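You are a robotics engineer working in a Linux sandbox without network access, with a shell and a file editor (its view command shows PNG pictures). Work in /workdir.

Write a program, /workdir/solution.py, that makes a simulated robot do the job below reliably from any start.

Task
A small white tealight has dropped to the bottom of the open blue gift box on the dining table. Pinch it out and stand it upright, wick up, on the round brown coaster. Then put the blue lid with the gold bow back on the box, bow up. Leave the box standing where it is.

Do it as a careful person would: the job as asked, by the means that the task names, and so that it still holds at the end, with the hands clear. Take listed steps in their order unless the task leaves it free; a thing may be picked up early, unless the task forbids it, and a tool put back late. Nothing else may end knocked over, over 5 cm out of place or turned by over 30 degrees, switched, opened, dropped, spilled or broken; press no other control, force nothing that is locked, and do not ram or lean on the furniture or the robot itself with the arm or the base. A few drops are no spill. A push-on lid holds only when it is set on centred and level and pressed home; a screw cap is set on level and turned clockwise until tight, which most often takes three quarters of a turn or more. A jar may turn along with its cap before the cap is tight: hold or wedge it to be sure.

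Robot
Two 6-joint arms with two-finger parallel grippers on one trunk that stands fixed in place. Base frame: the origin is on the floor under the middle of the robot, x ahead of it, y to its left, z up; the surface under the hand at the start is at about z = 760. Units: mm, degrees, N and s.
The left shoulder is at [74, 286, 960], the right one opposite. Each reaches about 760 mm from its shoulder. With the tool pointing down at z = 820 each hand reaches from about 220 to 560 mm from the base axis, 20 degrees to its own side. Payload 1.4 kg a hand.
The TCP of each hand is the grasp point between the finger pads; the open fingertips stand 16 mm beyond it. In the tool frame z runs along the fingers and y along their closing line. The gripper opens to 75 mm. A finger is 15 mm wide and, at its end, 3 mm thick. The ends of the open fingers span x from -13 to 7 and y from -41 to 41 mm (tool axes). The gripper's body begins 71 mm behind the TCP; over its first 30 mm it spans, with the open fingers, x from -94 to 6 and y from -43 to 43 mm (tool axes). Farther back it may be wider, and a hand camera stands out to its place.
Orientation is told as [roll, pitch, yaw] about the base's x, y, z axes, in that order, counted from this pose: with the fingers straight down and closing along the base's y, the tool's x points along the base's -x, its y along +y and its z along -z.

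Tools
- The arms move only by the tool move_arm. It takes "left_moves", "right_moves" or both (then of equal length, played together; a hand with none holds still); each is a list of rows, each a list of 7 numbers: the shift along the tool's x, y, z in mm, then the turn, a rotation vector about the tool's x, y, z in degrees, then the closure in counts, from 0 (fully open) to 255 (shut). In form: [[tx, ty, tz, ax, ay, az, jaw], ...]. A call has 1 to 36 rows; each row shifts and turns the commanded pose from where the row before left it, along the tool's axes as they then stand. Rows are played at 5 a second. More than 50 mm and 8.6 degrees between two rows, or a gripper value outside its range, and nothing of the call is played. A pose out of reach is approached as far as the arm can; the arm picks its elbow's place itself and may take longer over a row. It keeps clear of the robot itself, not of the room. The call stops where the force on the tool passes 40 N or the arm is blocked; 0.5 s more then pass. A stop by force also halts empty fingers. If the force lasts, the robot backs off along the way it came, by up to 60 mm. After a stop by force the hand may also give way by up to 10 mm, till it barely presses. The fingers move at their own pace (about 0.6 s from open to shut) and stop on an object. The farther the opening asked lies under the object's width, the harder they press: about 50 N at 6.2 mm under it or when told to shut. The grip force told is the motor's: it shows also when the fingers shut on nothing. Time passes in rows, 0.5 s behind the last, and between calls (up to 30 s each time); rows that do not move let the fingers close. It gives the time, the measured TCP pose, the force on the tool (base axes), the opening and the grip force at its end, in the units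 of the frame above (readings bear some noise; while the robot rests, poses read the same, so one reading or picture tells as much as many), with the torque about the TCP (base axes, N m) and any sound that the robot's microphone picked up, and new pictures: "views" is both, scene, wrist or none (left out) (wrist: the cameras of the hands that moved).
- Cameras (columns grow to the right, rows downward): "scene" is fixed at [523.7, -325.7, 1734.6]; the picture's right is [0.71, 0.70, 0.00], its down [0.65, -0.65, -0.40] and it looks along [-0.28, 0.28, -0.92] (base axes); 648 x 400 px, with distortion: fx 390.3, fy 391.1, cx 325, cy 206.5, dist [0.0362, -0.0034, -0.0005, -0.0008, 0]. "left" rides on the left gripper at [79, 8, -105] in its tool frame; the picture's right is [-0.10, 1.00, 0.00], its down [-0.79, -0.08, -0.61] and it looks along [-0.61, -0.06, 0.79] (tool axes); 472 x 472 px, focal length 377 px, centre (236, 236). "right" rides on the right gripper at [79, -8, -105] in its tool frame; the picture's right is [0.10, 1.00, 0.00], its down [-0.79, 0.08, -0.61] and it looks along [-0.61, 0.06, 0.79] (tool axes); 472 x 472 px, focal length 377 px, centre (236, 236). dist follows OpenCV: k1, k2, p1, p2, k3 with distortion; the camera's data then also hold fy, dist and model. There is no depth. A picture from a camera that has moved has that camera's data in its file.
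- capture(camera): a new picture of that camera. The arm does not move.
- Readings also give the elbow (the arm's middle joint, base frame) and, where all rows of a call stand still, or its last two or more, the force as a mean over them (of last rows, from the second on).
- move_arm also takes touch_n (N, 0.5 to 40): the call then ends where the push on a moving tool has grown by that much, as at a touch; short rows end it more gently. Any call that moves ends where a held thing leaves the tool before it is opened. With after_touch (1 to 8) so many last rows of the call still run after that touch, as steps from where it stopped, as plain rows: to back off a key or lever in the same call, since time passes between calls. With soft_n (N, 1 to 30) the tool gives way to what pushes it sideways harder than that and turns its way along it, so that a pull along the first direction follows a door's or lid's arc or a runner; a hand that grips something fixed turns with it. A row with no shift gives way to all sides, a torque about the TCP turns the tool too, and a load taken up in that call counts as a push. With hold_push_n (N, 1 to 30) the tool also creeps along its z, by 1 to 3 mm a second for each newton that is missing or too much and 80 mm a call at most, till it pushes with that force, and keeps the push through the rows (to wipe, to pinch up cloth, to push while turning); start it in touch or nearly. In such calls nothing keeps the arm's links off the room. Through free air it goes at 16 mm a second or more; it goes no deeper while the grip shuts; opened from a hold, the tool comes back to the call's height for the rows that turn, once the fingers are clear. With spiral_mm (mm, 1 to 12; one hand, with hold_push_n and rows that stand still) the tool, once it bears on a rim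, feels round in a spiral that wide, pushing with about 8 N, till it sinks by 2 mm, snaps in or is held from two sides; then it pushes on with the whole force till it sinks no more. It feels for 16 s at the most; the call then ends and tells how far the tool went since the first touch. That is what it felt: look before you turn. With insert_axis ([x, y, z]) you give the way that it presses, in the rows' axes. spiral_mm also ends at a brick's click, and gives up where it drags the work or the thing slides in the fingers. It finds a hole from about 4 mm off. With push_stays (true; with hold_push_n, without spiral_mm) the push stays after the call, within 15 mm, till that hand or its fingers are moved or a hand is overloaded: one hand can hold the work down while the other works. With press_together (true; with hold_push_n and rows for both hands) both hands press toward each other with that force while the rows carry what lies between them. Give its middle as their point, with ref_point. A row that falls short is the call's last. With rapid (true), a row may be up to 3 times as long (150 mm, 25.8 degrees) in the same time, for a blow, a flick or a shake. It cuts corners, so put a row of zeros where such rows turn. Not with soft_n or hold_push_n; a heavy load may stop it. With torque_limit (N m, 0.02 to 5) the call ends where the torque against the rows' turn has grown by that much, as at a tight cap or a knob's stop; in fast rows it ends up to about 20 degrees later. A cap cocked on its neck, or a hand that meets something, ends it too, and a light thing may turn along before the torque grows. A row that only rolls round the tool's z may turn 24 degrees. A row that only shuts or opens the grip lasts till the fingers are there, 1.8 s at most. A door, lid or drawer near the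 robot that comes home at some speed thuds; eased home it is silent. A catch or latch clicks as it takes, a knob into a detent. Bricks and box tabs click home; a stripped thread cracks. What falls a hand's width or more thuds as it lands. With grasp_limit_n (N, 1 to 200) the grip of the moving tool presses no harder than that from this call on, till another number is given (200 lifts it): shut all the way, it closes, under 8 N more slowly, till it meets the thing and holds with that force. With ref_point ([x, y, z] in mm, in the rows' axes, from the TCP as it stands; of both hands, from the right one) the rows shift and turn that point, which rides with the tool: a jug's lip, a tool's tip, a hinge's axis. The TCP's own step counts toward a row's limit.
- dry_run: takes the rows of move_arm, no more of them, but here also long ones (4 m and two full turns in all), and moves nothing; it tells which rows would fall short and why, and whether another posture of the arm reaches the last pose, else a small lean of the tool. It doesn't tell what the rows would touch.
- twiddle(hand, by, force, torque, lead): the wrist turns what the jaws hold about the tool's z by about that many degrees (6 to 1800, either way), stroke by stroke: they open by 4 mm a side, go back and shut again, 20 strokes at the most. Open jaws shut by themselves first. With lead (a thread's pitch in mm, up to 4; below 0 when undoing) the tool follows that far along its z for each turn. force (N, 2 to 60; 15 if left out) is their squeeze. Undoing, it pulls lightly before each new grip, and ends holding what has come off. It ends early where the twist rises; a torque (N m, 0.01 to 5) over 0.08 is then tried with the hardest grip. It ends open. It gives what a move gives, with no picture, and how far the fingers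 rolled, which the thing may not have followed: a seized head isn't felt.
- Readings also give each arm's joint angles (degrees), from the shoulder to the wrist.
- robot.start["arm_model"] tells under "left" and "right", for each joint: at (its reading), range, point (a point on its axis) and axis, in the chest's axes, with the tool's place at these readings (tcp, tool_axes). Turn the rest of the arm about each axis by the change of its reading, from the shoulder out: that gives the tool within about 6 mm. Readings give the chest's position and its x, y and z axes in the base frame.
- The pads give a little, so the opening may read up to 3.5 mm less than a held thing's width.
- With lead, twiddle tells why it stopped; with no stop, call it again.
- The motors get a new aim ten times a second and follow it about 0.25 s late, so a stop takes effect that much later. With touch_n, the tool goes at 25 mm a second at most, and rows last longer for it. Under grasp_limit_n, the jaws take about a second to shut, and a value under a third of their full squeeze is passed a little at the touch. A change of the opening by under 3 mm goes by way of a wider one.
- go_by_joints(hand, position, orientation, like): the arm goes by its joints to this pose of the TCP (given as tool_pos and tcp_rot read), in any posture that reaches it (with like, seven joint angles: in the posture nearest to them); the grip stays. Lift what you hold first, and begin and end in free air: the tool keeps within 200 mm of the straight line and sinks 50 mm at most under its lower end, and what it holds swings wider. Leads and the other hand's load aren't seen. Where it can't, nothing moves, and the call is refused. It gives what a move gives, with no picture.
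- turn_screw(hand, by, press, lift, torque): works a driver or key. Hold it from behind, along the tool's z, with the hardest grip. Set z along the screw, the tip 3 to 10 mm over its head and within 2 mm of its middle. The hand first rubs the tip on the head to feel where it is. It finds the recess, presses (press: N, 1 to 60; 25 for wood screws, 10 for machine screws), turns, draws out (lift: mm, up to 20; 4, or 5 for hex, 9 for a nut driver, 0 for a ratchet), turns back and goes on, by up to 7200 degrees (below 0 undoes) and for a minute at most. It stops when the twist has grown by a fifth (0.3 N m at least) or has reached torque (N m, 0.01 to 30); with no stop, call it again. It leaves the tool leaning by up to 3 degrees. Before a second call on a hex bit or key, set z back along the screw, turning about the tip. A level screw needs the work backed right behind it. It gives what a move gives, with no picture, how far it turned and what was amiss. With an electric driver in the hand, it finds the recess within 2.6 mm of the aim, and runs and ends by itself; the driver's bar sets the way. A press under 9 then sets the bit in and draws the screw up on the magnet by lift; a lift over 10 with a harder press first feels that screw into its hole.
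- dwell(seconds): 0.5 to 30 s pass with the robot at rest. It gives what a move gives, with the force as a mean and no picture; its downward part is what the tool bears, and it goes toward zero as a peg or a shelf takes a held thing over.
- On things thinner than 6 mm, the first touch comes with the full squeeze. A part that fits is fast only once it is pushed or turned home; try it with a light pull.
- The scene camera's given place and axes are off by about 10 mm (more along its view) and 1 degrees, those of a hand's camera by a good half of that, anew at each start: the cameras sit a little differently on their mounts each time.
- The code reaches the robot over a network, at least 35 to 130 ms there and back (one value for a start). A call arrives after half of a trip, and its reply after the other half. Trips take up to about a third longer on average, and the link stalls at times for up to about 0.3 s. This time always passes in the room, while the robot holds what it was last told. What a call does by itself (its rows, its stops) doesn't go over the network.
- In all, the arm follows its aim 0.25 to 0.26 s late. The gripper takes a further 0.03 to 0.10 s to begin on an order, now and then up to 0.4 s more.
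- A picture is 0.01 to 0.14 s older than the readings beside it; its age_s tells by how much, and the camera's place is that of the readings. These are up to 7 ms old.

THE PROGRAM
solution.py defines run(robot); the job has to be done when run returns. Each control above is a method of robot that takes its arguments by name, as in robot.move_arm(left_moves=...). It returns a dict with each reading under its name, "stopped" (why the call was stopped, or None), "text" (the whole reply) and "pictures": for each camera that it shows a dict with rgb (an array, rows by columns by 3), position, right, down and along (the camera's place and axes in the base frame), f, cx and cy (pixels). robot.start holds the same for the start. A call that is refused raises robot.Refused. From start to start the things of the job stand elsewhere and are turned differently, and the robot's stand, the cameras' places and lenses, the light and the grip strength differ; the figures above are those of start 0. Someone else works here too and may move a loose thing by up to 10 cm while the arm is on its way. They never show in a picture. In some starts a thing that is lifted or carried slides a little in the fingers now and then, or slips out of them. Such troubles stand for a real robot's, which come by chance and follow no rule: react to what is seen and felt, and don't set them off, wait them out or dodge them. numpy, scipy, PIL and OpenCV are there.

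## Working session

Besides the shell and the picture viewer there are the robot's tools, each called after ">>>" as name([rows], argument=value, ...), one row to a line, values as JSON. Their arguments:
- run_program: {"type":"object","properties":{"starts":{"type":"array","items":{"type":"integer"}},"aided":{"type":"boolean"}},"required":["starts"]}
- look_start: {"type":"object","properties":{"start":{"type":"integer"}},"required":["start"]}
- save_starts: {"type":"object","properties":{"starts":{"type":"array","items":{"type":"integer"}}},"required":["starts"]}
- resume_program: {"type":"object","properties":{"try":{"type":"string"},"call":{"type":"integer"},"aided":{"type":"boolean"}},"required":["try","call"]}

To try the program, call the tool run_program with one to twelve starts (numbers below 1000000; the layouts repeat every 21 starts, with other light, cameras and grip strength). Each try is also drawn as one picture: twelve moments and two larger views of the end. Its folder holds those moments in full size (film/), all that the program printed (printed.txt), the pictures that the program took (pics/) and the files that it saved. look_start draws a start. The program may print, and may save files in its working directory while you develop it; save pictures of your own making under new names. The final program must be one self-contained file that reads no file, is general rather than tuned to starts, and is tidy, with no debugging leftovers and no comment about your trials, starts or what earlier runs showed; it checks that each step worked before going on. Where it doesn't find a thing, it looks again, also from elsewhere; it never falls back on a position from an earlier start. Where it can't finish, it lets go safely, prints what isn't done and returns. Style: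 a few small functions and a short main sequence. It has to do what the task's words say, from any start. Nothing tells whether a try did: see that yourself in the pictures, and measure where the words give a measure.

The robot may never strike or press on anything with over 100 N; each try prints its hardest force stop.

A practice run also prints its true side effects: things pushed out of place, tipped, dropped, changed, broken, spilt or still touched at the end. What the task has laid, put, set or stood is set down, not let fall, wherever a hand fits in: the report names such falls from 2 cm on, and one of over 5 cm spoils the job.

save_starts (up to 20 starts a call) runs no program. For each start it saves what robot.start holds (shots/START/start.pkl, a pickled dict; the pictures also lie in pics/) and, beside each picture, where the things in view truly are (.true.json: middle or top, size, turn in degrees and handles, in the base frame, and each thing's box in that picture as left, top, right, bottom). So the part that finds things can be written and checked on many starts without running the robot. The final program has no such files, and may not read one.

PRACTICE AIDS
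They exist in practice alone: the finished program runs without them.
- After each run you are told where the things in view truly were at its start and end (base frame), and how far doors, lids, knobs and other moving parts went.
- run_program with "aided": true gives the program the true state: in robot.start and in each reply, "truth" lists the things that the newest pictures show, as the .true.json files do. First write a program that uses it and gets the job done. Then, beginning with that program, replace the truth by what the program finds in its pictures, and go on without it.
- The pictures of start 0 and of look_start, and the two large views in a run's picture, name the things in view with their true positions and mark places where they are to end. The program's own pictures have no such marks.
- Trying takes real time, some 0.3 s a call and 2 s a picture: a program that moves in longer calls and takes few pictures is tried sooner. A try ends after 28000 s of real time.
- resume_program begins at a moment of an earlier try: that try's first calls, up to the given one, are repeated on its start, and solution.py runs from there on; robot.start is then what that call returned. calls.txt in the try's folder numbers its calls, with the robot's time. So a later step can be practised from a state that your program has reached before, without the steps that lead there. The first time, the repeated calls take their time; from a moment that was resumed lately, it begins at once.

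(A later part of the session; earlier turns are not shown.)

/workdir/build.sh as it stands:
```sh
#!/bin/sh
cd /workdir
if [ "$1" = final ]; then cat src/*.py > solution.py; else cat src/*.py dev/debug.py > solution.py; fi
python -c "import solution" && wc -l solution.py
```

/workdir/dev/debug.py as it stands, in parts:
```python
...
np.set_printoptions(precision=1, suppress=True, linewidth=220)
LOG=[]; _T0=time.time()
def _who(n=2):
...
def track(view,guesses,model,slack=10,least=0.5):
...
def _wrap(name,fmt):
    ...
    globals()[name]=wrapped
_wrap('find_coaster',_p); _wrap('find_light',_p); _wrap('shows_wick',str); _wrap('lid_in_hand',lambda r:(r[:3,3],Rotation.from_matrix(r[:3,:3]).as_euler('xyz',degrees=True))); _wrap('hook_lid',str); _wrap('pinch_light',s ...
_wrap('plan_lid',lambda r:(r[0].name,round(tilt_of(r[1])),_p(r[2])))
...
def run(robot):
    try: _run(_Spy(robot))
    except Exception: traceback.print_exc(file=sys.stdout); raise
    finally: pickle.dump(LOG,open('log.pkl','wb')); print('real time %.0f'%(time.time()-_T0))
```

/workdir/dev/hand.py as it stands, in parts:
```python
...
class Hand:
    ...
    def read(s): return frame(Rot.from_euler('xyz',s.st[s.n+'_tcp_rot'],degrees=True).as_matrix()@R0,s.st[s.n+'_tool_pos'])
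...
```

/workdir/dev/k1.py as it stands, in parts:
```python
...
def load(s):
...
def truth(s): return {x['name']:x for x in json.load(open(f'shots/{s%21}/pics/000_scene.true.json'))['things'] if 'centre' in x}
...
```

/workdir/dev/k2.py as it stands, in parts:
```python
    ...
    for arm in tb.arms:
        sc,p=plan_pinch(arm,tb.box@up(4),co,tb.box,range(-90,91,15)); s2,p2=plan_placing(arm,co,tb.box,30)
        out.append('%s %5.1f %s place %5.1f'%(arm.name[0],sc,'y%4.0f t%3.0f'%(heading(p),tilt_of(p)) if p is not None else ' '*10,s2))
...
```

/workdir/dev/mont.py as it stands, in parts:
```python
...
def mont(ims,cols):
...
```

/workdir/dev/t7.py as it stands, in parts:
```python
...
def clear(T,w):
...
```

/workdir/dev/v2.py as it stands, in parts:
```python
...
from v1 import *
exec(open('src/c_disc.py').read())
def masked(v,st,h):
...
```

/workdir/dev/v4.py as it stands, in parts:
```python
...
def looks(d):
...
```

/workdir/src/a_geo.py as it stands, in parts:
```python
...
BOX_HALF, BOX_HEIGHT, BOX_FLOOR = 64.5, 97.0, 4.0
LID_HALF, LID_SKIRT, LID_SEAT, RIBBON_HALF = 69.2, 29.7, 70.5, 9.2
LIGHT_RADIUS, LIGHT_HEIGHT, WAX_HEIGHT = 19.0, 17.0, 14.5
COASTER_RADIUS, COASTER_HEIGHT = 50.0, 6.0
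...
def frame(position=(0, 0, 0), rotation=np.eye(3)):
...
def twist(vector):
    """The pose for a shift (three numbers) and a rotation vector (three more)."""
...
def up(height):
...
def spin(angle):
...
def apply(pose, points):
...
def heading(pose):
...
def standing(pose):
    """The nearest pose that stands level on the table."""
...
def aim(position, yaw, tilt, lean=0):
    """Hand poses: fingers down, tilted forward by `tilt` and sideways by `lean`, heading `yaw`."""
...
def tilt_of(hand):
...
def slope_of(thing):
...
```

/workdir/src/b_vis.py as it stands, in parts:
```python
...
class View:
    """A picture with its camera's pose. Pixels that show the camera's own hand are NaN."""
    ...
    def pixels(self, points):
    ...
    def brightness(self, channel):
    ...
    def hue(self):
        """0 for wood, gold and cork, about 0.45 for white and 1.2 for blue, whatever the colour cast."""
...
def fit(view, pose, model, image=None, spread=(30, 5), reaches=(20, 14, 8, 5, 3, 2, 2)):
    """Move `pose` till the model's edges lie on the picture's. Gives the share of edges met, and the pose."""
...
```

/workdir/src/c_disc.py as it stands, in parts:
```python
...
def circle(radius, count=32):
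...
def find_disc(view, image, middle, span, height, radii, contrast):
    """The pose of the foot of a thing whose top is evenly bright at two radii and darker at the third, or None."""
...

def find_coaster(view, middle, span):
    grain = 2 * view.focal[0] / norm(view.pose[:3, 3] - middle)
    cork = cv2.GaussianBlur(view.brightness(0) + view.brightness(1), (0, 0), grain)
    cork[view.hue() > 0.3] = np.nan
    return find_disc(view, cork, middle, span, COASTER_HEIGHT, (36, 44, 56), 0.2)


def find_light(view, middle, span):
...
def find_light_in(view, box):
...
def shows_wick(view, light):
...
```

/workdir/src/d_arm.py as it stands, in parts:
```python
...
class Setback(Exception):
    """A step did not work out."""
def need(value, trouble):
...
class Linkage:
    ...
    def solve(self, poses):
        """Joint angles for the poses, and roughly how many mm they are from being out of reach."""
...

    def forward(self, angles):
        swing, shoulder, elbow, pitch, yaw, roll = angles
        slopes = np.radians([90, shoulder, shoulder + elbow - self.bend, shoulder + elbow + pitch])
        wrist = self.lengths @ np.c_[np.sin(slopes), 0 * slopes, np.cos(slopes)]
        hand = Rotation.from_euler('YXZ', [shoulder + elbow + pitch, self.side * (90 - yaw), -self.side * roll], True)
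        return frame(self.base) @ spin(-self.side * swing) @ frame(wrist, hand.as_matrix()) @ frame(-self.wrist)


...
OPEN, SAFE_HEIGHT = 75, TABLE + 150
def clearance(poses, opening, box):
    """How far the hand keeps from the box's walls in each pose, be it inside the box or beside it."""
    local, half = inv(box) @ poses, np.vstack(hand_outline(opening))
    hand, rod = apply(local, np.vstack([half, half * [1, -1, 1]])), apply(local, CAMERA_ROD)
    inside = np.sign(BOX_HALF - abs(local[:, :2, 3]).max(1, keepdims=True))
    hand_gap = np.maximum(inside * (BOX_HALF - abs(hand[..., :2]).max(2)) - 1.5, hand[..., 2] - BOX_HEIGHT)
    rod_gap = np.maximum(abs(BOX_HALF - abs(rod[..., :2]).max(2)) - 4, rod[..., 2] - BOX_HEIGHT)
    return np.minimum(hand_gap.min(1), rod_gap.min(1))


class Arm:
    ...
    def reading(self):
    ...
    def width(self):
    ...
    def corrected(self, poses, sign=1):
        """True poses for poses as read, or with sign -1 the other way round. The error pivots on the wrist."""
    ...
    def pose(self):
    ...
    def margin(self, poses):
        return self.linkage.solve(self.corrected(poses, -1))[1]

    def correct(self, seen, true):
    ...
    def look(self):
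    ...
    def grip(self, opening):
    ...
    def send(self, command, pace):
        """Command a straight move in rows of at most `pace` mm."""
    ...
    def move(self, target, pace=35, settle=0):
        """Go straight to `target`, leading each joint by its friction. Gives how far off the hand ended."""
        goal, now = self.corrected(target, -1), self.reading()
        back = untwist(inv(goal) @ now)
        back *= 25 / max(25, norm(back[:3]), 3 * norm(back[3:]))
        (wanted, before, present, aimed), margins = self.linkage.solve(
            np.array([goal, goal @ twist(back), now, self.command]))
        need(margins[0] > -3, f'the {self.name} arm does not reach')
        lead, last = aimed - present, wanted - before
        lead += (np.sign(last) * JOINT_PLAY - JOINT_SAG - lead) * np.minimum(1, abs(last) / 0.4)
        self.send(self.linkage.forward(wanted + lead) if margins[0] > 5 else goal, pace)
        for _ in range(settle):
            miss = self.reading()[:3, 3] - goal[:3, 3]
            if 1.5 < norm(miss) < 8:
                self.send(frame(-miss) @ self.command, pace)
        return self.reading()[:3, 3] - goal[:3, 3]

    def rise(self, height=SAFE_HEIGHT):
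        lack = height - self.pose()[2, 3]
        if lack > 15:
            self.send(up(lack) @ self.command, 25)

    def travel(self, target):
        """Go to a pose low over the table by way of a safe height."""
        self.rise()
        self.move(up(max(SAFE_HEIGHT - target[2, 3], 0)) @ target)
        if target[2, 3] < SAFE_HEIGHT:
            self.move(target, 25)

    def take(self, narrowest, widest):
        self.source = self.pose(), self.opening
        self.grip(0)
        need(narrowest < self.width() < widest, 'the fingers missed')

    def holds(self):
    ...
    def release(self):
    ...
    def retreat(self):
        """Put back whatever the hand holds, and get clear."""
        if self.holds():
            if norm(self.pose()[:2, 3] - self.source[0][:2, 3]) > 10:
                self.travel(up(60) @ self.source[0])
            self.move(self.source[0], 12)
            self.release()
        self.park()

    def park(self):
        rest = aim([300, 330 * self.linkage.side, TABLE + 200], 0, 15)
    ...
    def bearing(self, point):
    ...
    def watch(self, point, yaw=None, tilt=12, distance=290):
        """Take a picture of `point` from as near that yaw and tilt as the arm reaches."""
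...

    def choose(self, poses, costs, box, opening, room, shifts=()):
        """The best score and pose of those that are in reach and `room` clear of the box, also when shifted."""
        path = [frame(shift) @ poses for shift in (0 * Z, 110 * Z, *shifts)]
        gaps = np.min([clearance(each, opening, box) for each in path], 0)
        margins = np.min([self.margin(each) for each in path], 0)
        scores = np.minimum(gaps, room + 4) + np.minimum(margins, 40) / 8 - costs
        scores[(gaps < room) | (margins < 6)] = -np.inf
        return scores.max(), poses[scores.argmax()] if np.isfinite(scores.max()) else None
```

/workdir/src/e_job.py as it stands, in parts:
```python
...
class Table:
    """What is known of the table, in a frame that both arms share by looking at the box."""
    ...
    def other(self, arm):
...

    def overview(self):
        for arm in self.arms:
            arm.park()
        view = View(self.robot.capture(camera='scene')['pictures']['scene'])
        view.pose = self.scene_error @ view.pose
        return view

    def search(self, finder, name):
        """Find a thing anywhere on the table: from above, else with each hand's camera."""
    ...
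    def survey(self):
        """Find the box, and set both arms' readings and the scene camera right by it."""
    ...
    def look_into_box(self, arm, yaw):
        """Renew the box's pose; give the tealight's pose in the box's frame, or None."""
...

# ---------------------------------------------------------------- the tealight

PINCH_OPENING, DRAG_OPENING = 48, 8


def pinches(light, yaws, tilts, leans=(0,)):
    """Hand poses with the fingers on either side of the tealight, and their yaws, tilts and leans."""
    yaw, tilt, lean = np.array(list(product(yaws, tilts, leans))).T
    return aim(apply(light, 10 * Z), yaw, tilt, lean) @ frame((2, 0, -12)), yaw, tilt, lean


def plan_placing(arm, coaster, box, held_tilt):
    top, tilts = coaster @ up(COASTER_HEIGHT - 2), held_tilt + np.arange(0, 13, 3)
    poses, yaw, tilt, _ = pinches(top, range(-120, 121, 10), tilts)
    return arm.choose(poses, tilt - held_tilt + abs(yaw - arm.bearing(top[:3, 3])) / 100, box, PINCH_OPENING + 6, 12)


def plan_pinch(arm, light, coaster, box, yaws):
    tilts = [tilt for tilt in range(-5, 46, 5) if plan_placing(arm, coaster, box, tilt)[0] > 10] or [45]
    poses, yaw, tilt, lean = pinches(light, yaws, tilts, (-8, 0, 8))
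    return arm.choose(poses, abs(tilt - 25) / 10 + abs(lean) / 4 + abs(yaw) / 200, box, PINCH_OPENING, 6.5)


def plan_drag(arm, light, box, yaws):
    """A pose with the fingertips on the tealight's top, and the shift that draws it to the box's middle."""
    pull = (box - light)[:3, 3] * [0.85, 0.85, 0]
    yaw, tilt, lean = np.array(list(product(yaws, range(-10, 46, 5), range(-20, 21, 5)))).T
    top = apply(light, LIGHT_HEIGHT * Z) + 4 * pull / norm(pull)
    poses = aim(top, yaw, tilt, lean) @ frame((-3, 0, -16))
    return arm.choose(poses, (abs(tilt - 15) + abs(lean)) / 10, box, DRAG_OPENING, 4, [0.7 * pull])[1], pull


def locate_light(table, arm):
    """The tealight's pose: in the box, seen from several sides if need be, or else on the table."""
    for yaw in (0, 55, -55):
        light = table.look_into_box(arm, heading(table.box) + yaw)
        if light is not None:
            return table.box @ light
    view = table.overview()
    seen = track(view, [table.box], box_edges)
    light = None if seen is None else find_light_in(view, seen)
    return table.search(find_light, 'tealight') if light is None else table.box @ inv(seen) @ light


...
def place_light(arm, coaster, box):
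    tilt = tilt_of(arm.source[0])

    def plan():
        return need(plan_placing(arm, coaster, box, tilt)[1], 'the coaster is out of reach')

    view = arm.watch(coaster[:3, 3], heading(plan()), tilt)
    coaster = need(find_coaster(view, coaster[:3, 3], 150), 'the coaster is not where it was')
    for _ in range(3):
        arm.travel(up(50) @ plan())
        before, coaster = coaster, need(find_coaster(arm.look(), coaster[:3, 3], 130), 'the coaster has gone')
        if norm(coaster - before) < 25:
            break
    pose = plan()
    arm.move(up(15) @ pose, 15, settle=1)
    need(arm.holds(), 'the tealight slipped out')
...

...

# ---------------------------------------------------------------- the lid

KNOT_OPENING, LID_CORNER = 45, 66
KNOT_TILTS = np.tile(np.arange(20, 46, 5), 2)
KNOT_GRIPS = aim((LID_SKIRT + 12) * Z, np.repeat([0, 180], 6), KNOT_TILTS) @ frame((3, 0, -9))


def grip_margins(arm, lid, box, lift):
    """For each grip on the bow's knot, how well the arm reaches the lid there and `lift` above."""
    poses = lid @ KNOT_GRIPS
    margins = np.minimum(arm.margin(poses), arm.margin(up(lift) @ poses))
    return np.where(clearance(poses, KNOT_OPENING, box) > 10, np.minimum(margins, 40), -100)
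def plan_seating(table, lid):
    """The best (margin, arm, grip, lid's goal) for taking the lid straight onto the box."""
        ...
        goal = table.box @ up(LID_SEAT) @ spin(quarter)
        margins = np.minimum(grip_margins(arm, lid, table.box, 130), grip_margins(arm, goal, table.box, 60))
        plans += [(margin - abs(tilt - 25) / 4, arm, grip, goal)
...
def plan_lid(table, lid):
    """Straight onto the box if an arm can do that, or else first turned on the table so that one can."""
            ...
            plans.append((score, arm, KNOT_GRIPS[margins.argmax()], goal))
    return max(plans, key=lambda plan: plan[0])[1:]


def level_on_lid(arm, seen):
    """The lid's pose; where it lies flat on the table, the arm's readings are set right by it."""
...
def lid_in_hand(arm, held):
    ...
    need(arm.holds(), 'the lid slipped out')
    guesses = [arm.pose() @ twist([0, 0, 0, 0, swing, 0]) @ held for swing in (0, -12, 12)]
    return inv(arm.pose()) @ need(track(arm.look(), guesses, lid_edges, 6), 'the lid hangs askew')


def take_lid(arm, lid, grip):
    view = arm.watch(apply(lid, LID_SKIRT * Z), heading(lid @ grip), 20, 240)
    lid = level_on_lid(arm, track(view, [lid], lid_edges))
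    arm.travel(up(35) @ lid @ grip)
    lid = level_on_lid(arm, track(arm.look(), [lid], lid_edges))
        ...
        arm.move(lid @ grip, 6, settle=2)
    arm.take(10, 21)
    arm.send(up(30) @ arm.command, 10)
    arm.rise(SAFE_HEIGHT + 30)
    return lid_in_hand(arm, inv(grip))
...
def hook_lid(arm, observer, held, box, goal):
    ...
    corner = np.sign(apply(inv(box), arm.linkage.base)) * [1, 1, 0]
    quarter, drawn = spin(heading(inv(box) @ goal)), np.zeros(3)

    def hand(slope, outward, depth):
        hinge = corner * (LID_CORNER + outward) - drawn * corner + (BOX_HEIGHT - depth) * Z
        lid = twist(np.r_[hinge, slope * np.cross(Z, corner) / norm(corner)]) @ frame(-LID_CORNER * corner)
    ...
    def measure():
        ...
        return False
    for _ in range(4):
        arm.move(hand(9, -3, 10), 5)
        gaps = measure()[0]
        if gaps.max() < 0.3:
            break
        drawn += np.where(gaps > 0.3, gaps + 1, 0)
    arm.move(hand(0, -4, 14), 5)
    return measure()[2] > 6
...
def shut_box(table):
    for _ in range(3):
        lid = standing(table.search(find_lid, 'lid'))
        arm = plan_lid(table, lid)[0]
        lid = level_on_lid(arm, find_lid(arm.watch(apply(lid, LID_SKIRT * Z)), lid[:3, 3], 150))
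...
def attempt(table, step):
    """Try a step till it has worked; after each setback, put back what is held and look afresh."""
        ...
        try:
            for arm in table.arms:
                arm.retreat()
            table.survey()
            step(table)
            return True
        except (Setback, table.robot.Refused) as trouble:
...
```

```bash
cd /workdir && cat > dev/c1.py <<'EOF'
import sys,time,glob,re,pickle; sys.path.insert(0,'dev')
exec(''.join(open(f).read() for f in sorted(glob.glob('src/*.py'))))
np.set_printoptions(precision=1,suppress=True,linewidth=200)
from mont import mont
def mkview(e):
    v=View.__new__(View); v.pose=e['pose'].copy(); v.focal=e['focal']; v.centre=e['centre']; v.distortion=np.zeros(5); v.rgb=e['rgb'].astype(np.float32); v.rgb[e['mask']]=np.nan; return v
def looktruth(run,n):
    for l in open(run+'/printed.txt'):
        if l.startswith('  look %d '%n):
            return {k:np.array(eval(v)) for k,v in re.findall(r'(light|lid|box|aster) (\[.*?\])',l)}
def coaster_edges(eye):
    out=circle(1,48)
    rows=np.c_[COASTER_RADIUS*out+COASTER_HEIGHT*Z,np.cross(Z,out),out,np.zeros(len(out))]
    return rows[out@eye<0.5*norm(eye[:2])]
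if __name__=='__main__':
  ims=[]
  for run in sorted(glob.glob('runs/010_*')+glob.glob('runs/009_*')):
    L=pickle.load(open(run+'/log.pkl','rb'))
    for n,e in enumerate(L):
        if 'place_light' in e['who']:
            v=mkview(e); T=looktruth(run,n); nominal=apply(e['tool'],[-2,0,12])
            d=T['aster']-3*Z-T['light']
            guess=np.r_[(nominal+d)[:2],760]
            c=find_coaster(v,guess,100)
            grain=float(sys.argv[1])*v.focal[0]/norm(v.pose[:3,3]-guess)
            cork=cv2.GaussianBlur(v.brightness(0)+v.brightness(1),(0,0),grain)
            sh,p=fit(v,c,coaster_edges,float(sys.argv[2])*cork,(10,1),(10,6,4,3))
            R=spin(-heading(e['tool']))[:3,:3]
            print(run[5:],e['who'][:5],'t%.0f'%tilt_of(e['tool']),'disc',R@(c[:3,3]-nominal-d),'fit',R@(p[:3,3]-nominal-d),'%.2f'%sh,'s%.1f'%slope_of(p))
            im=e['rgb'][:,:,::-1].copy()
            for q in v.pixels(apply(p,circle(50,48)+6*Z)): cv2.circle(im,tuple(int(round(x)) for x in q),1,(255,0,0),-1)
            ims.append(im[::-1,::-1][200:])
  cv2.imwrite('dev/w.png',mont(ims[:20],4))
EOF
python dev/c1.py 1.0 100
```

```text
009_start0 watch t26 disc [-0.5 -1.8 -3.9] fit [ 3.4 -2.1 -7.2] 0.81 s0.1
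009_start0 place t30 disc [-2.5 -0.4 -2.8] fit [ 1.6 -0.5 -6.3] 0.28 s0.1
009_start2 watch t25 disc [ 6.5 -3.4 -8.5] fit [ 4.4 -3.1 -6.2] 0.59 s0.9
009_start2 place t25 disc [ 3.3 -3.  -9.6] fit [ 3.2 -3.5 -7.9] 0.50 s0.8
010_start1 watch t25 disc [-1.   0.7 -0.2] fit [ 2.6  0.8 -5.7] 1.00 s1.2
010_start1 place t25 disc [-3.3  1.7 -0.8] fit [ 2.   1.6 -5.8] 0.91 s1.3
010_start10 watch t25 disc [ 1.5 -5.5 -5.6] fit [ 1.5 -6.5 -4.2] 0.72 s1.1
010_start10 place t26 disc [-0.1 -1.2 -5.4] fit [ 1.  -1.9 -5.6] 0.44 s1.5
010_start11 watch t30 disc [ 8.  -7.1 -8.4] fit [ 6.5 -5.6 -4.7] 0.72 s1.1
010_start11 place t30 disc [ 6.9 -1.9 -7. ] fit [ 6.2 -1.7 -9. ] 0.38 s0.7
010_start13 watch t25 disc [ 2.3  0.2 -5.5] fit [ 3.8 -0.3 -6.7] 0.81 s0.2
010_start13 place t25 disc [ 0.8  1.  -4.8] fit [ 3.1  0.3 -6.1] 0.62 s0.6
010_start14 watch t25 disc [-5.  -5.  -3.7] fit [ 3.5 -5.  -9.5] 0.62 s0.3
010_start14 place t26 disc [-5.   0.  -3.3] fit [ 2.1  0.4 -8.3] 0.56 s0.2
010_start15 watch t35 disc [14.3 -7.1 -7.6] fit [ 4.9 -6.4 -1.1] 0.94 s1.3
010_start15 place t35 disc [  9.4   0.3 -10.2] fit [ 5.8  0.7 -6.6] 0.31 s0.2
010_start16 watch t15 disc [-4.7  2.1 -3.2] fit [-1.   1.3 -8.1] 0.75 s0.3
010_start16 place t15 disc [ 1.2 -0.2 -2.5] fit [-0.3  0.  -6.5] 0.83 s0.3
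010_start3 watch t25 disc [-3.1  3.2 -3.1] fit [ 1.6  4.2 -6.6] 0.78 s0.5
010_start3 place t25 disc [-4.9 -0.9 -4. ] fit [ 2.   0.2 -6.5] 0.66 s0.4
010_start6 watch t25 disc [-5.6  2.8 -2.6] fit [-0.5  4.4 -8.5] 0.94 s1.0
010_start6 place t25 disc [-9.8 -1.7 -2.4] fit [-2.6  0.9 -5.6] 0.44 s1.1
010_start8 watch t25 disc [ 3.6 -1.1 -5. ] fit [ 6.2 -0.4 -4.2] 0.81 s1.4
010_start8 place t25 disc [-1.  -1.4 -3.8] fit [ 4.3 -1.3 -6.1] 0.66 s1.2
010_start9 watch t26 disc [-8.8  3.7 -2.5] fit [ -1.8   2.6 -10.7] 0.94 s1.5
010_start9 place t24 disc [-7.5  2.5 -3. ] fit [-1.1  2.5 -9.7] 0.66 s1.9
```

View /workdir/dev/w.png

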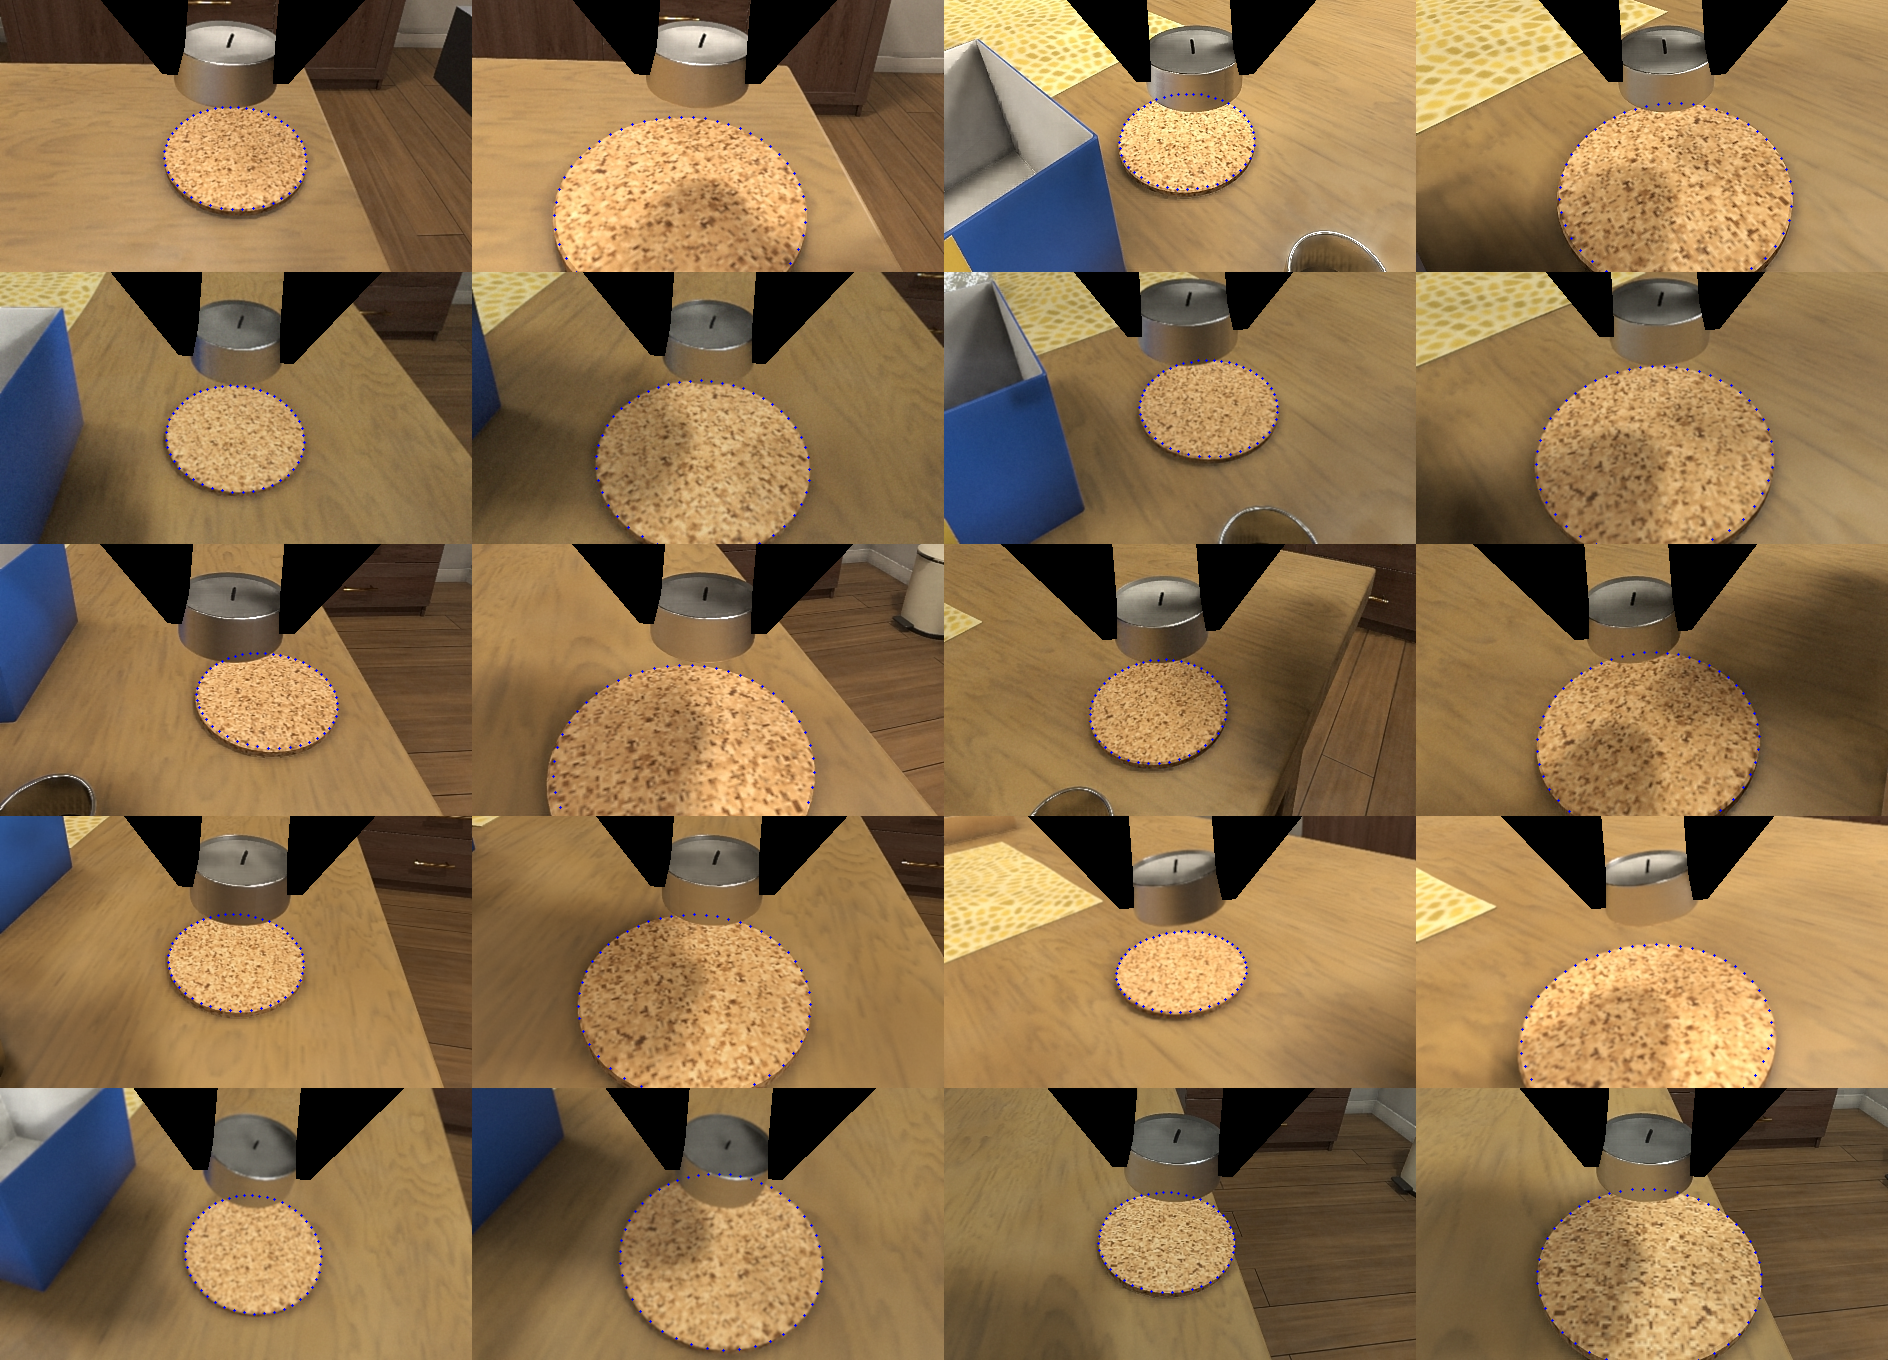

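```bash
cd /workdir && sed -i 's/    return rows\[out@eye<0.5\*norm(eye\[:2\])\]/    return rows/' dev/c1.py && for a in "1.0 100" "2.0 150" "1.5 120"; do echo $a; python dev/c1.py $a | sed 's/.*fit \[//; s/\]//; s/ s/ /' | python -c "
import sys,numpy as np
a=np.array([l.split() for l in sys.stdin],float); np.set_printoptions(precision=2,suppress=True)
for b in (a[::2],a[1::2]): print(b.mean(0),b.std(0),b.min(0),b.max(0))"; done
```

```text
1.0 100
[ 2.25 -1.16 -6.42  0.87  1.38] [2.19 3.66 2.35 0.08 0.7 ] [ -1.7   -6.4  -10.7    0.75   0.4 ] [ 5.5  4.4 -1.5  1.   2.6]
[ 1.88 -0.03 -7.17  0.61  1.04] [2.2  1.37 1.23 0.21 0.66] [-1.3  -2.5  -9.6   0.28  0.2 ] [ 6.   2.4 -5.8  0.9  2.3]
2.0 150
[ 3.52 -1.19 -7.53  0.84  1.29] [2.26 3.62 2.36 0.09 0.67] [ -0.5   -6.4  -11.8    0.67   0.3 ] [ 6.5   4.2  -2.5   0.98  2.6 ]
[ 1.95 -0.08 -7.85  0.47  0.55] [2.36 1.64 1.63 0.22 0.32] [-2.6  -3.4  -9.8   0.09  0.  ] [ 6.2   2.3  -3.7   0.85  1.  ]
1.5 120
[ 2.85 -1.17 -6.93  0.85  1.35] [2.21 3.64 2.33 0.09 0.69] [ -1.2   -6.4  -11.2    0.71   0.4 ] [ 6.    4.3  -1.9   0.98  2.6 ]
[ 1.88  0.14 -7.76  0.49  0.68] [1.72 1.28 1.07 0.21 0.34] [-1.3  -2.6  -9.5   0.17  0.2 ] [ 4.7   2.2  -6.1   0.83  1.5 ]
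```

```bash
cd /workdir && mkdir -p old && cp -r src old/src_010 && python - <<'EOF'
import re
def sub(f,a,b,n=1):
    s=open(f).read(); assert s.count(a)>=1,(f,a); open(f,'w').write(s.replace(a,b) if n==0 else s.replace(a,b,n))
# coaster
sub('src/c_disc.py','''def find_coaster(view, middle, span):
    grain = 2 * view.focal[0] / norm(view.pose[:3, 3] - middle)
    cork = cv2.GaussianBlur(view.brightness(0) + view.brightness(1), (0, 0), grain)
    cork[view.hue() > 0.3] = np.nan
    return find_disc(view, cork, middle, span, COASTER_HEIGHT, (36, 44, 56), 0.2)
''','''def cork(view, middle, blur):
    """An image in which cork is bright, with its grain blurred by `blur` mm at `middle`."""
    sigma = blur * view.focal[0] / norm(view.pose[:3, 3] - middle)
    image = cv2.GaussianBlur(view.brightness(0) + view.brightness(1), (0, 0), sigma)
    return np.where(view.hue() > 0.3, np.nan, image)


def find_coaster(view, middle, span):
    return find_disc(view, cork(view, middle, 2), middle, span, COASTER_HEIGHT, (36, 44, 56), 0.2)


def measure_coaster(view, coaster):
    """The coaster's pose, with its height taken from how large it looks."""
    out = circle(1, 48)
    rim = np.c_[COASTER_RADIUS * out + COASTER_HEIGHT * Z, np.cross(Z, out), out, np.zeros(len(out))]
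    pose = fit(view, coaster, lambda eye: rim, 120 * cork(view, coaster[:3, 3], 1.3), (10, 1), (10, 6, 4, 3))[1]
    return frame(pose[:3, 3]) if norm((pose - coaster)[:3, 3]) < 25 else coaster
''')
# arm
sub('src/d_arm.py','''    def forward(self, angles):''','''    def within_reach(self, pose):
        """The pose, with the fingers tipped outward as far as it takes to reach it."""
        axis = np.cross(pose[:3, 3] - self.base, Z)
        tips = Rotation.from_rotvec(np.outer(range(21), axis / norm(axis)), degrees=True).as_matrix()
        poses = frame(pose[:3, 3], tips @ pose[:3, :3])
        return poses[np.argmax(self.solve(poses)[1] > 5)]

    def forward(self, angles):''')
sub('src/d_arm.py','''        return self.linkage.solve(self.corrected(poses, -1))[1]
''','''        """Roughly how many mm the poses are from being out of reach, or from bringing the camera to the shoulder."""
        lens = (poses @ self.mount)[..., :2, 3] - self.linkage.base[:2]
        return np.minimum(self.linkage.solve(self.corrected(poses, -1))[1], norm(lens, axis=-1) - 85)
''')
sub('src/d_arm.py','goal, now = self.corrected(target, -1), self.reading()','goal, now = self.linkage.within_reach(self.corrected(target, -1)), self.reading()')
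sub('src/d_arm.py','self.send(up(lack) @ self.command, 25)','self.send(self.linkage.within_reach(up(lack) @ self.command), 25)')
sub('src/d_arm.py','''    """How far the hand keeps from the box's walls in each pose, be it inside the box or beside it."""''','''    """How far the hand keeps from the box's walls in each pose, inside or beside it, and its camera from the table."""''')
sub('src/d_arm.py','return np.minimum(hand_gap.min(1), rod_gap.min(1))','return np.min([hand_gap.min(1), rod_gap.min(1), rod[..., 2].min(1) - 20], 0)')
sub('src/d_arm.py','''        if self.holds():
            if norm(self.pose()[:2, 3] - self.source[0][:2, 3]) > 10:
                self.travel(up(60) @ self.source[0])
            self.move(self.source[0], 12)
''','''        if self.holds():
            self.grip(0)
        if self.holds():
            if norm(self.pose()[:2, 3] - self.source[0][:2, 3]) > 25:
                self.rise(SAFE_HEIGHT + 40)
                self.move(up(140) @ self.source[0], 20)
            self.move(self.source[0], 12)
''')
s=open('src/d_arm.py').read()
i=s.index('    def choose(')
s=s[:i]+'''    def choose(self, poses, costs, box, opening, room, shift=0 * Z):
        """The best score and pose of those that are in reach and `room` clear of the box, also when shifted."""
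        shifted = frame(shift) @ poses
        gaps = np.minimum(clearance(poses, opening, box), clearance(shifted, opening, box))
        margins = np.min([self.margin(each) for each in (poses, shifted, up(45) @ poses)], 0)
        scores = np.minimum(gaps, 11) + np.minimum(margins, 40) / 8 - costs
        scores[(gaps < room) | (margins < 6)] = -np.inf
        return scores.max(), poses[scores.argmax()] if np.isfinite(scores.max()) else None
'''
open('src/d_arm.py','w').write(s)

s=open('src/e_job.py').read()
a=s.index('# ---------------------------------------------------------------- the tealight'); b=s.index('# ---------------------------------------------------------------- the lid')
s=s[:a]+'''# ---------------------------------------------------------------- the tealight

BOX_OPENING, TABLE_OPENING, DRAG_OPENING = 48, 64, 8
PINCH_YAWS = np.arange(-135, 136, 15)


def in_box(light, box):
    return abs(apply(inv(box), light[:3, 3])[:2]).max() < BOX_HALF


def opening_for(light, box):
    return BOX_OPENING if in_box(light, box) else TABLE_OPENING


def pinches(light, yaws, tilts, leans=(0,)):
    """Hand poses with the fingers on either side of the tealight, and their yaws, tilts and leans."""
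    yaw, tilt, lean = np.array(list(product(yaws, tilts, leans))).T
    return aim(apply(light, 10 * Z), yaw, tilt, lean) @ frame((2, 0, -12)), yaw, tilt, lean


def plan_placing(arm, coaster, box, held_tilt):
    poses, yaw, tilt, _ = pinches(coaster @ up(COASTER_HEIGHT + 1), range(-120, 121, 10), held_tilt + np.arange(0, 31, 3))
    poses[:, 2, 3] += LIGHT_RADIUS * np.sin(np.radians(tilt - held_tilt))
    costs = (tilt - held_tilt) / 2 + abs(yaw - arm.bearing(coaster[:3, 3])) / 100
    return arm.choose(poses, costs, box, BOX_OPENING + 6, 12)


def plan_pinch(arm, light, box, yaws):
    """Near the box's middle, where dragging would gain nothing, the hand makes do with less room."""
    poses, yaw, tilt, lean = pinches(light, yaws, np.arange(10, 46, 2.5), (-8, 0, 8))
    room = 3 + min(norm((light - box)[:2, 3]), 14) / 4
    return arm.choose(poses, abs(tilt - 25) / 10 + abs(lean) / 4 + abs(yaw) / 200, box, opening_for(light, box), room)


def plan_drag(arm, light, box, yaws):
    """A pose with the fingertips on the tealight's top, and the shift that draws it to the box's middle."""
    pull = (box - light)[:3, 3] * [0.85, 0.85, 0]
    need(in_box(light, box) and norm(pull) > 2, 'the tealight is out of reach')
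    yaw, tilt, lean = np.array(list(product(yaws, range(-10, 46, 5), range(-20, 21, 5)))).T
    top = apply(light, LIGHT_HEIGHT * Z) + 4 * pull / norm(pull)
    poses = aim(top, yaw, tilt, lean) @ frame((-3, 0, -16))
    return arm.choose(poses, (abs(tilt - 15) + abs(lean)) / 10, box, DRAG_OPENING, 4, 0.7 * pull)[1], pull


def arm_for(table, light, coaster):
    """The arm that best reaches both the tealight and the coaster."""
    light = table.box @ up(BOX_FLOOR) if in_box(light, table.box) else light
    arm = max(table.arms, key=lambda arm: max(plan_placing(arm, coaster, table.box, 25)[0], -50) + max(
        plan_pinch(arm, light, table.box, heading(table.box) + PINCH_YAWS)[0], -100))
    table.other(arm).park()
    return arm


def locate_light(table, coaster):
    """The tealight's pose: in the box, seen from several sides if need be, or else on the table or the coaster."""
    arm = arm_for(table, table.box, coaster)
    for yaw in (0, 55, -55):
        light = table.look_into_box(arm, heading(table.box) + yaw)
        if light is not None:
            return table.box @ light
    view = table.overview()
    seen = track(view, [table.box], box_edges)
    light = None if seen is None else find_light_in(view, seen)
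    if light is not None:
        return table.box @ inv(seen) @ light
    light = table.search(find_light, 'tealight')
    return up(COASTER_HEIGHT) @ light if norm((light - coaster)[:2, 3]) < COASTER_RADIUS else light


def look_at_light(table, arm, light, yaw):
    """The tealight's pose, seen with the hand turned as it will be for the work."""
    if not in_box(light, table.box):
        return need(find_light(arm.watch(light[:3, 3], yaw, 10, 230), light[:3, 3], 60), 'the tealight has gone')
    light, closer = inv(table.box) @ light, table.look_into_box(arm, yaw)
    return table.box @ (light if closer is None else closer)


def drag_light(arm, pose, pull):
    """Draw the tealight out of a corner with the fingertips on its top."""
    arm.opening = DRAG_OPENING
    arm.travel(up(25) @ need(pose, 'the tealight is out of reach'))
    arm.move(up(4) @ pose, 8)
    arm.send(frame(4 * pull / norm(pull) - 10 * Z) @ arm.command, 5)
    arm.send(frame(pull) @ arm.command, 5)
    arm.rise()


def pinch_light(arm, pose, opening):
    """Whether the tealight was where it had been seen and is now lifted."""
    arm.opening = opening
    arm.travel(up(95) @ pose)
    arm.move(up(22) @ pose, 20, settle=2)
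    landed_on_it = arm.move(pose, 8)[2] > 8 and opening == BOX_OPENING
    if not landed_on_it:
        arm.take(33, 41)
    arm.rise()
    return arm.holds()


def fetch_light(table, coaster):
    """Gives the arm that has lifted the tealight."""
    for _ in range(6):
        light, yaws = locate_light(table, coaster), heading(table.box) + PINCH_YAWS
        arm = arm_for(table, light, coaster)
        pose = plan_pinch(arm, light, table.box, yaws)[1]
        pose = plan_drag(arm, light, table.box, yaws)[0] if pose is None else pose
        yaws = [heading(need(pose, 'the tealight is out of reach'))]
        light = look_at_light(table, arm, light, yaws[0])
        pose = plan_pinch(arm, light, table.box, yaws)[1]
        if pose is None:
            drag_light(arm, *plan_drag(arm, light, table.box, yaws))
        elif pinch_light(arm, pose, opening_for(light, table.box)):
            return arm
    raise Setback('the tealight was not caught')


def place_light(arm, coaster, box):
    def plan():
        return need(plan_placing(arm, coaster, box, tilt_of(arm.source[0]))[1], 'the coaster is out of reach')

    view = arm.watch(coaster[:3, 3], heading(plan()), tilt_of(plan()))
    coaster = need(find_coaster(view, coaster[:3, 3], 150), 'the coaster is not where it was')
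    for _ in range(3):
        arm.travel(up(50) @ plan())
        view = arm.look()
        before, coaster = coaster, need(find_coaster(view, coaster[:3, 3], 130), 'the coaster has gone')
        if norm(coaster - before) < 25:
            break
    coaster = measure_coaster(view, coaster)
    arm.move(up(15) @ plan(), 15, settle=1)
    need(arm.holds(), 'the tealight slipped out')
    arm.move(plan(), 6)
    arm.grip(BOX_OPENING + 6)
    arm.rise()
    return standing(coaster)


def light_stands(arm, coaster, yaw):
    view = arm.watch(coaster[:3, 3], arm.bearing(coaster[:3, 3]) + yaw, distance=230)
    coaster = find_coaster(view, coaster[:3, 3], 65)
    light = None if coaster is None else find_light(view, apply(coaster, COASTER_HEIGHT * Z), 30)
    return light is not None and norm((light - coaster)[:2, 3]) < 20 and shows_wick(view, light)


def stand_light(table):
    table.survey()
    coaster = table.search(find_coaster, 'coaster')
    arm = fetch_light(table, coaster)
    coaster = place_light(arm, coaster, table.box)
    need(any(light_stands(arm, coaster, yaw) for yaw in (0, 45, -45)), 'the tealight does not stand on the coaster')


'''+s[b:]
open('src/e_job.py','w').write(s)
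sub('src/d_arm.py','''        self.source = self.pose(), self.opening
        self.grip(0)
        need(narrowest < self.width() < widest, 'the fingers missed')
''','''        """Shut the fingers, and open them again unless they meet a thing of such a width."""
        self.source = self.pose(), self.opening
        self.grip(0)
        if not narrowest < self.width() < widest:
            self.release()
''')
sub('src/d_arm.py','''        self.rise()
        self.move(poses[costs.argmin()])
''','''        self.rise()
        self.opening = 0 if self.holds() else OPEN
        self.move(poses[costs.argmin()])
''')
# lid
sub('src/e_job.py','''    arm.take(10, 21)
''','''    arm.take(10, 21)
    need(arm.holds(), 'the fingers missed the bow')
''')
sub('src/e_job.py','''    guesses = [arm.pose() @ twist([0, 0, 0, 0, swing, 0]) @ held for swing in (0, -12, 12)]
    return inv(arm.pose()) @ need(track(arm.look(), guesses, lid_edges, 6), 'the lid hangs askew')
''','''    guesses = [arm.pose() @ held @ frame(KNOT) @ twist([0, 0, 0, 0, swing, 0]) @ frame(-KNOT) for swing in (0, -12, 12)]
    now = inv(arm.pose()) @ need(track(arm.look(), guesses, lid_edges, 6), 'the lid hangs askew')
    need(norm(apply(now, KNOT) - apply(held, KNOT)) < 18, 'the lid hangs askew')
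    return now
''')
sub('src/e_job.py','''KNOT_OPENING, LID_CORNER = 45, 66
''','''KNOT, KNOT_OPENING, LID_CORNER = (LID_SKIRT + 12) * Z, 45, 66
''')
sub('src/e_job.py','aim((LID_SKIRT + 12) * Z, np','aim(KNOT, np')
sub('src/e_job.py','''def grip_margins(arm, lid, box, lift):
    """For each grip on the bow's knot, how well the arm reaches the lid there and `lift` above."""
    poses = lid @ KNOT_GRIPS
    margins = np.minimum(arm.margin(poses), arm.margin(up(lift) @ poses))''','''def grip_margins(arm, lid, box):
    """For each grip on the bow's knot, how well the arm reaches the lid there and a little above."""
    poses = lid @ KNOT_GRIPS
    margins = np.minimum(arm.margin(poses), arm.margin(up(60) @ poses))''')
sub('src/e_job.py','table.box, 130)','table.box)',0); sub('src/e_job.py','table.box, 60)','table.box)',0)
sub('src/e_job.py','''    return max(plans, key=lambda plan: plan[0])[1:]
''','''    score, *plan = max(plans, key=lambda plan: plan[0])
    need(score > -20, 'the lid is out of reach')
    return plan
''')
sub('src/e_job.py','''    lid = level_on_lid(arm, track(view, [lid], lid_edges))
''','''    lid = level_on_lid(arm, track(view, [lid], lid_edges, 15))
''')
sub('src/e_job.py','''    quarter, drawn = spin(heading(inv(box) @ goal)), np.zeros(3)
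''','''    quarter = spin(heading(inv(box) @ goal))
''')
sub('src/e_job.py',' - drawn * corner + ',' + ')
sub('src/e_job.py','''    for _ in range(4):
        arm.move(hand(9, -3, 10), 5)
        gaps = measure()[0]
        if gaps.max() < 0.3:
            break
        drawn += np.where(gaps > 0.3, gaps + 1, 0)
''','''    for _ in range(3):
        arm.move(hand(9, -3, 10), 5)
        if measure()[0].max() < 0.5:
            break
''')
sub('src/e_job.py','''        lid = standing(table.search(find_lid, 'lid'))
''','''        table.survey()
        lid = standing(table.search(find_lid, 'lid'))
''')
sub('src/e_job.py','''            for arm in table.arms:
                arm.retreat()
            table.survey()
            step(table)
''','''            table.clear()
            step(table)
''')
sub('src/e_job.py','''    for arm in table.arms:
        arm.retreat()
''','''    attempt(table, Table.clear)
''')
sub('src/e_job.py','''    def overview(self):
        for arm in self.arms:
            arm.park()
''','''    def clear(self):
        for arm in self.arms:
            arm.retreat()

    def overview(self):
        self.clear()
''')
# debug wrapper: to a file
s=open('dev/debug.py').read()
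s=s.replace("LOG=[]; _T0=time.time()","""LOG=[]; _T0=time.time(); _out=[]; _print=print; _short=[]
def print(*a,**k):
    t=' '.join(str(x) for x in a); _out.append(t)
    if any(w in t for w in ('Setback','Not done','!!','False','drag_light None','Traceback')): _short.append(t.strip()[:110])""")
s=s.replace("except Exception: traceback.print_exc(file=sys.stdout); raise","except Exception: print(traceback.format_exc()); raise")
s=s.replace("print('real time %.0f'%(time.time()-_T0))","open('dbg.txt','w').write('\\n'.join(_out)+'\\n'); _print('; '.join(_short)[:900])")
s=s.replace("_wrap('find_coaster',_p);","_wrap('find_coaster',_p); _wrap('measure_coaster',_p);")
open('dev/debug.py','w').write(s)
EOF
./build.sh; sed -i 's/plan_pinch(arm,tb.box@up(4),co,tb.box,range(-90,91,15))/plan_pinch(arm,tb.box@up(4),tb.box,range(-90,91,15))/; s/co,tb.box,30)/co,tb.box,25)/' dev/k2.py; python dev/k2.py
```

```text
1027 solution.py
0 ['l  -inf            place  -inf', 'r  16.0 y  -0 t 25 place  16.0'] direct 36 right t40 yaw 117->-0 [ 470. -127.  830.]  0.1
1 ['l  -inf            place  -inf', 'r  16.0 y  -0 t 25 place  16.0'] direct 36 right t40 yaw 38->-0 [ 520. -162.  830.]  0.1
2 ['l  16.0 y  -0 t 25 place  16.0', 'r  -inf            place  16.0'] direct 40 left t25 yaw 2->-0 [520. 162. 830.]  0.1
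3 ['l  -inf            place  -inf', 'r  16.0 y  -0 t 25 place  16.0'] direct -11 left t25 yaw -23->30 [454. 143. 760.] then 36 0.5
4 ['l  -inf            place  -inf', 'r  16.0 y  -0 t 25 place  16.0'] direct 40 right t25 yaw 89->-0 [ 520. -247.  830.]  0.1
5 ['l  16.0 y  -0 t 25 place  10.7', 'r  16.0 y  -0 t 25 place  16.0'] direct 40 left t25 yaw 64->-90 [417.   0. 830.]  0.1
6 ['l  -inf            place  -inf', 'r  16.0 y  -0 t 25 place  16.0'] direct 40 right t25 yaw 60->-0 [ 520. -143.  830.]  0.1
7 ['l  16.0 y  -0 t 25 place  16.0', 'r  -inf            place  16.0'] direct 40 left t25 yaw 39->-0 [470. 151. 830.]  0.1
8 ['l  -inf            place  -inf', 'r  16.0 y  -0 t 25 place  16.0'] direct 4 left t25 yaw -11->-105 [407. 178. 760.] then 36 0.5
9 ['l  15.7 y  -0 t 28 place   3.4', 'r  16.0 y  -0 t 25 place  16.0'] direct 34 left t40 yaw -13->-0 [470. -57. 830.]  0.1
10 ['l  16.0 y  -0 t 25 place  16.0', 'r  -inf            place  16.0'] direct 40 left t25 yaw -33->-0 [520. 170. 830.]  0.1
11 ['l  -inf            place  -inf', 'r  16.0 y  -0 t 25 place  16.0'] direct 40 right t25 yaw 39->-0 [ 520. -196.  830.]  0.1
12 ['l  14.4 y  -0 t 28 place  -inf', 'r  14.3 y  -0 t 28 place  14.5'] direct 36 left t40 yaw 74->-0 [536.   0. 830.]  0.1
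13 ['l  16.0 y  -0 t 25 place  16.0', 'r  -inf            place  16.0'] direct 40 left t25 yaw -62->-0 [470. 145. 830.]  0.1
14 ['l  13.3 y  -0 t 28 place  -inf', 'r  16.0 y  -0 t 25 place  16.0'] direct 35 left t45 yaw -20->-0 [520. -34. 830.]  0.1
15 ['l  16.0 y  -0 t 25 place  13.3', 'r  -inf            place  16.0'] direct 40 left t25 yaw -38->-0 [520. 192. 830.]  0.1
16 ['l  11.8 y  -0 t 28 place  -inf', 'r  16.0 y  -0 t 25 place  16.0'] direct 30 left t45 yaw -90->-0 [520. -52. 830.]  0.1
17 ['l  -inf            place  -inf', 'r  16.0 y  -0 t 25 place  16.0'] direct 40 right t25 yaw 37->-0 [ 520. -148.  830.]  0.1
18 ['l  13.0 y  -0 t 28 place  -inf', 'r  16.0 y  -0 t 25 place  16.0'] direct 35 left t45 yaw 49->-0 [520. -37. 830.]  0.1
19 ['l  -inf            place  -inf', 'r  16.0 y  -0 t 25 place  13.2'] direct 38 right t35 yaw 68->-0 [ 520. -183.  830.]  0.1
20 ['l  16.0 y  -0 t 25 place  15.6', 'r  -inf            place  15.0'] direct 39 left t30 yaw 23->-0 [570. 237. 830.]  0.1
```

```bash
cd /workdir && cat > dev/k4.py <<'EOF'
import sys,time,glob; sys.path.insert(0,'dev')
from k1 import load,truth
exec(''.join(open(f).read() for f in sorted(glob.glob('src/*.py'))))
np.set_printoptions(precision=0,suppress=True,linewidth=200)
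tb=Table(load(0)); rng=np.random.default_rng(0); n=bad=turn=cbad=0
sq=lambda h:np.array([[h,h,0],[h,-h,0],[-h,-h,0],[-h,h,0]])
for s in range(21):
    T=truth(s); P=lambda n:frame([*T[n]['centre'][:2],760]); tb.box=P('gift box')
    for k in range(15):
        a=rng.uniform(0,6.28); d=rng.uniform(50,100)*np.array([np.cos(a),np.sin(a),0])
        lid=frame(d)@P('box lid')@spin(T['box lid']['yaw']+rng.uniform(-20,20))
        co=frame(d)@P('coaster')
        if abs(co-tb.box)[:2,3].max()>120:
            ok=[plan_pinch(arm,tb.box@up(4),tb.box,range(-90,91,15))[0]+plan_placing(arm,co,tb.box,25)[0] for arm in tb.arms]
            if max(ok)==-np.inf: cbad+=1; print('  coaster',s,co[:2,3],tb.box[:2,3])
        if cv2.intersectConvexConvex(apply(lid,sq(72))[:,:2].astype('f'),apply(tb.box,sq(66))[:,:2].astype('f'))[0]>0: continue
        n+=1
        try:
            arm,g,goal=plan_lid(tb,lid); turn+=goal[2,3]<800
            if goal[2,3]<800 and plan_seating(tb,goal)[0]<5: print('weak',s,lid[:2,3],round(heading(lid)),plan_seating(tb,goal)[0])
        except Setback: bad+=1; print('lid',s,lid[:2,3],round(heading(lid)),tb.box[:2,3])
print(n,bad,turn,cbad)
EOF
python dev/k4.py
```

```text
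297 0 18 0
```

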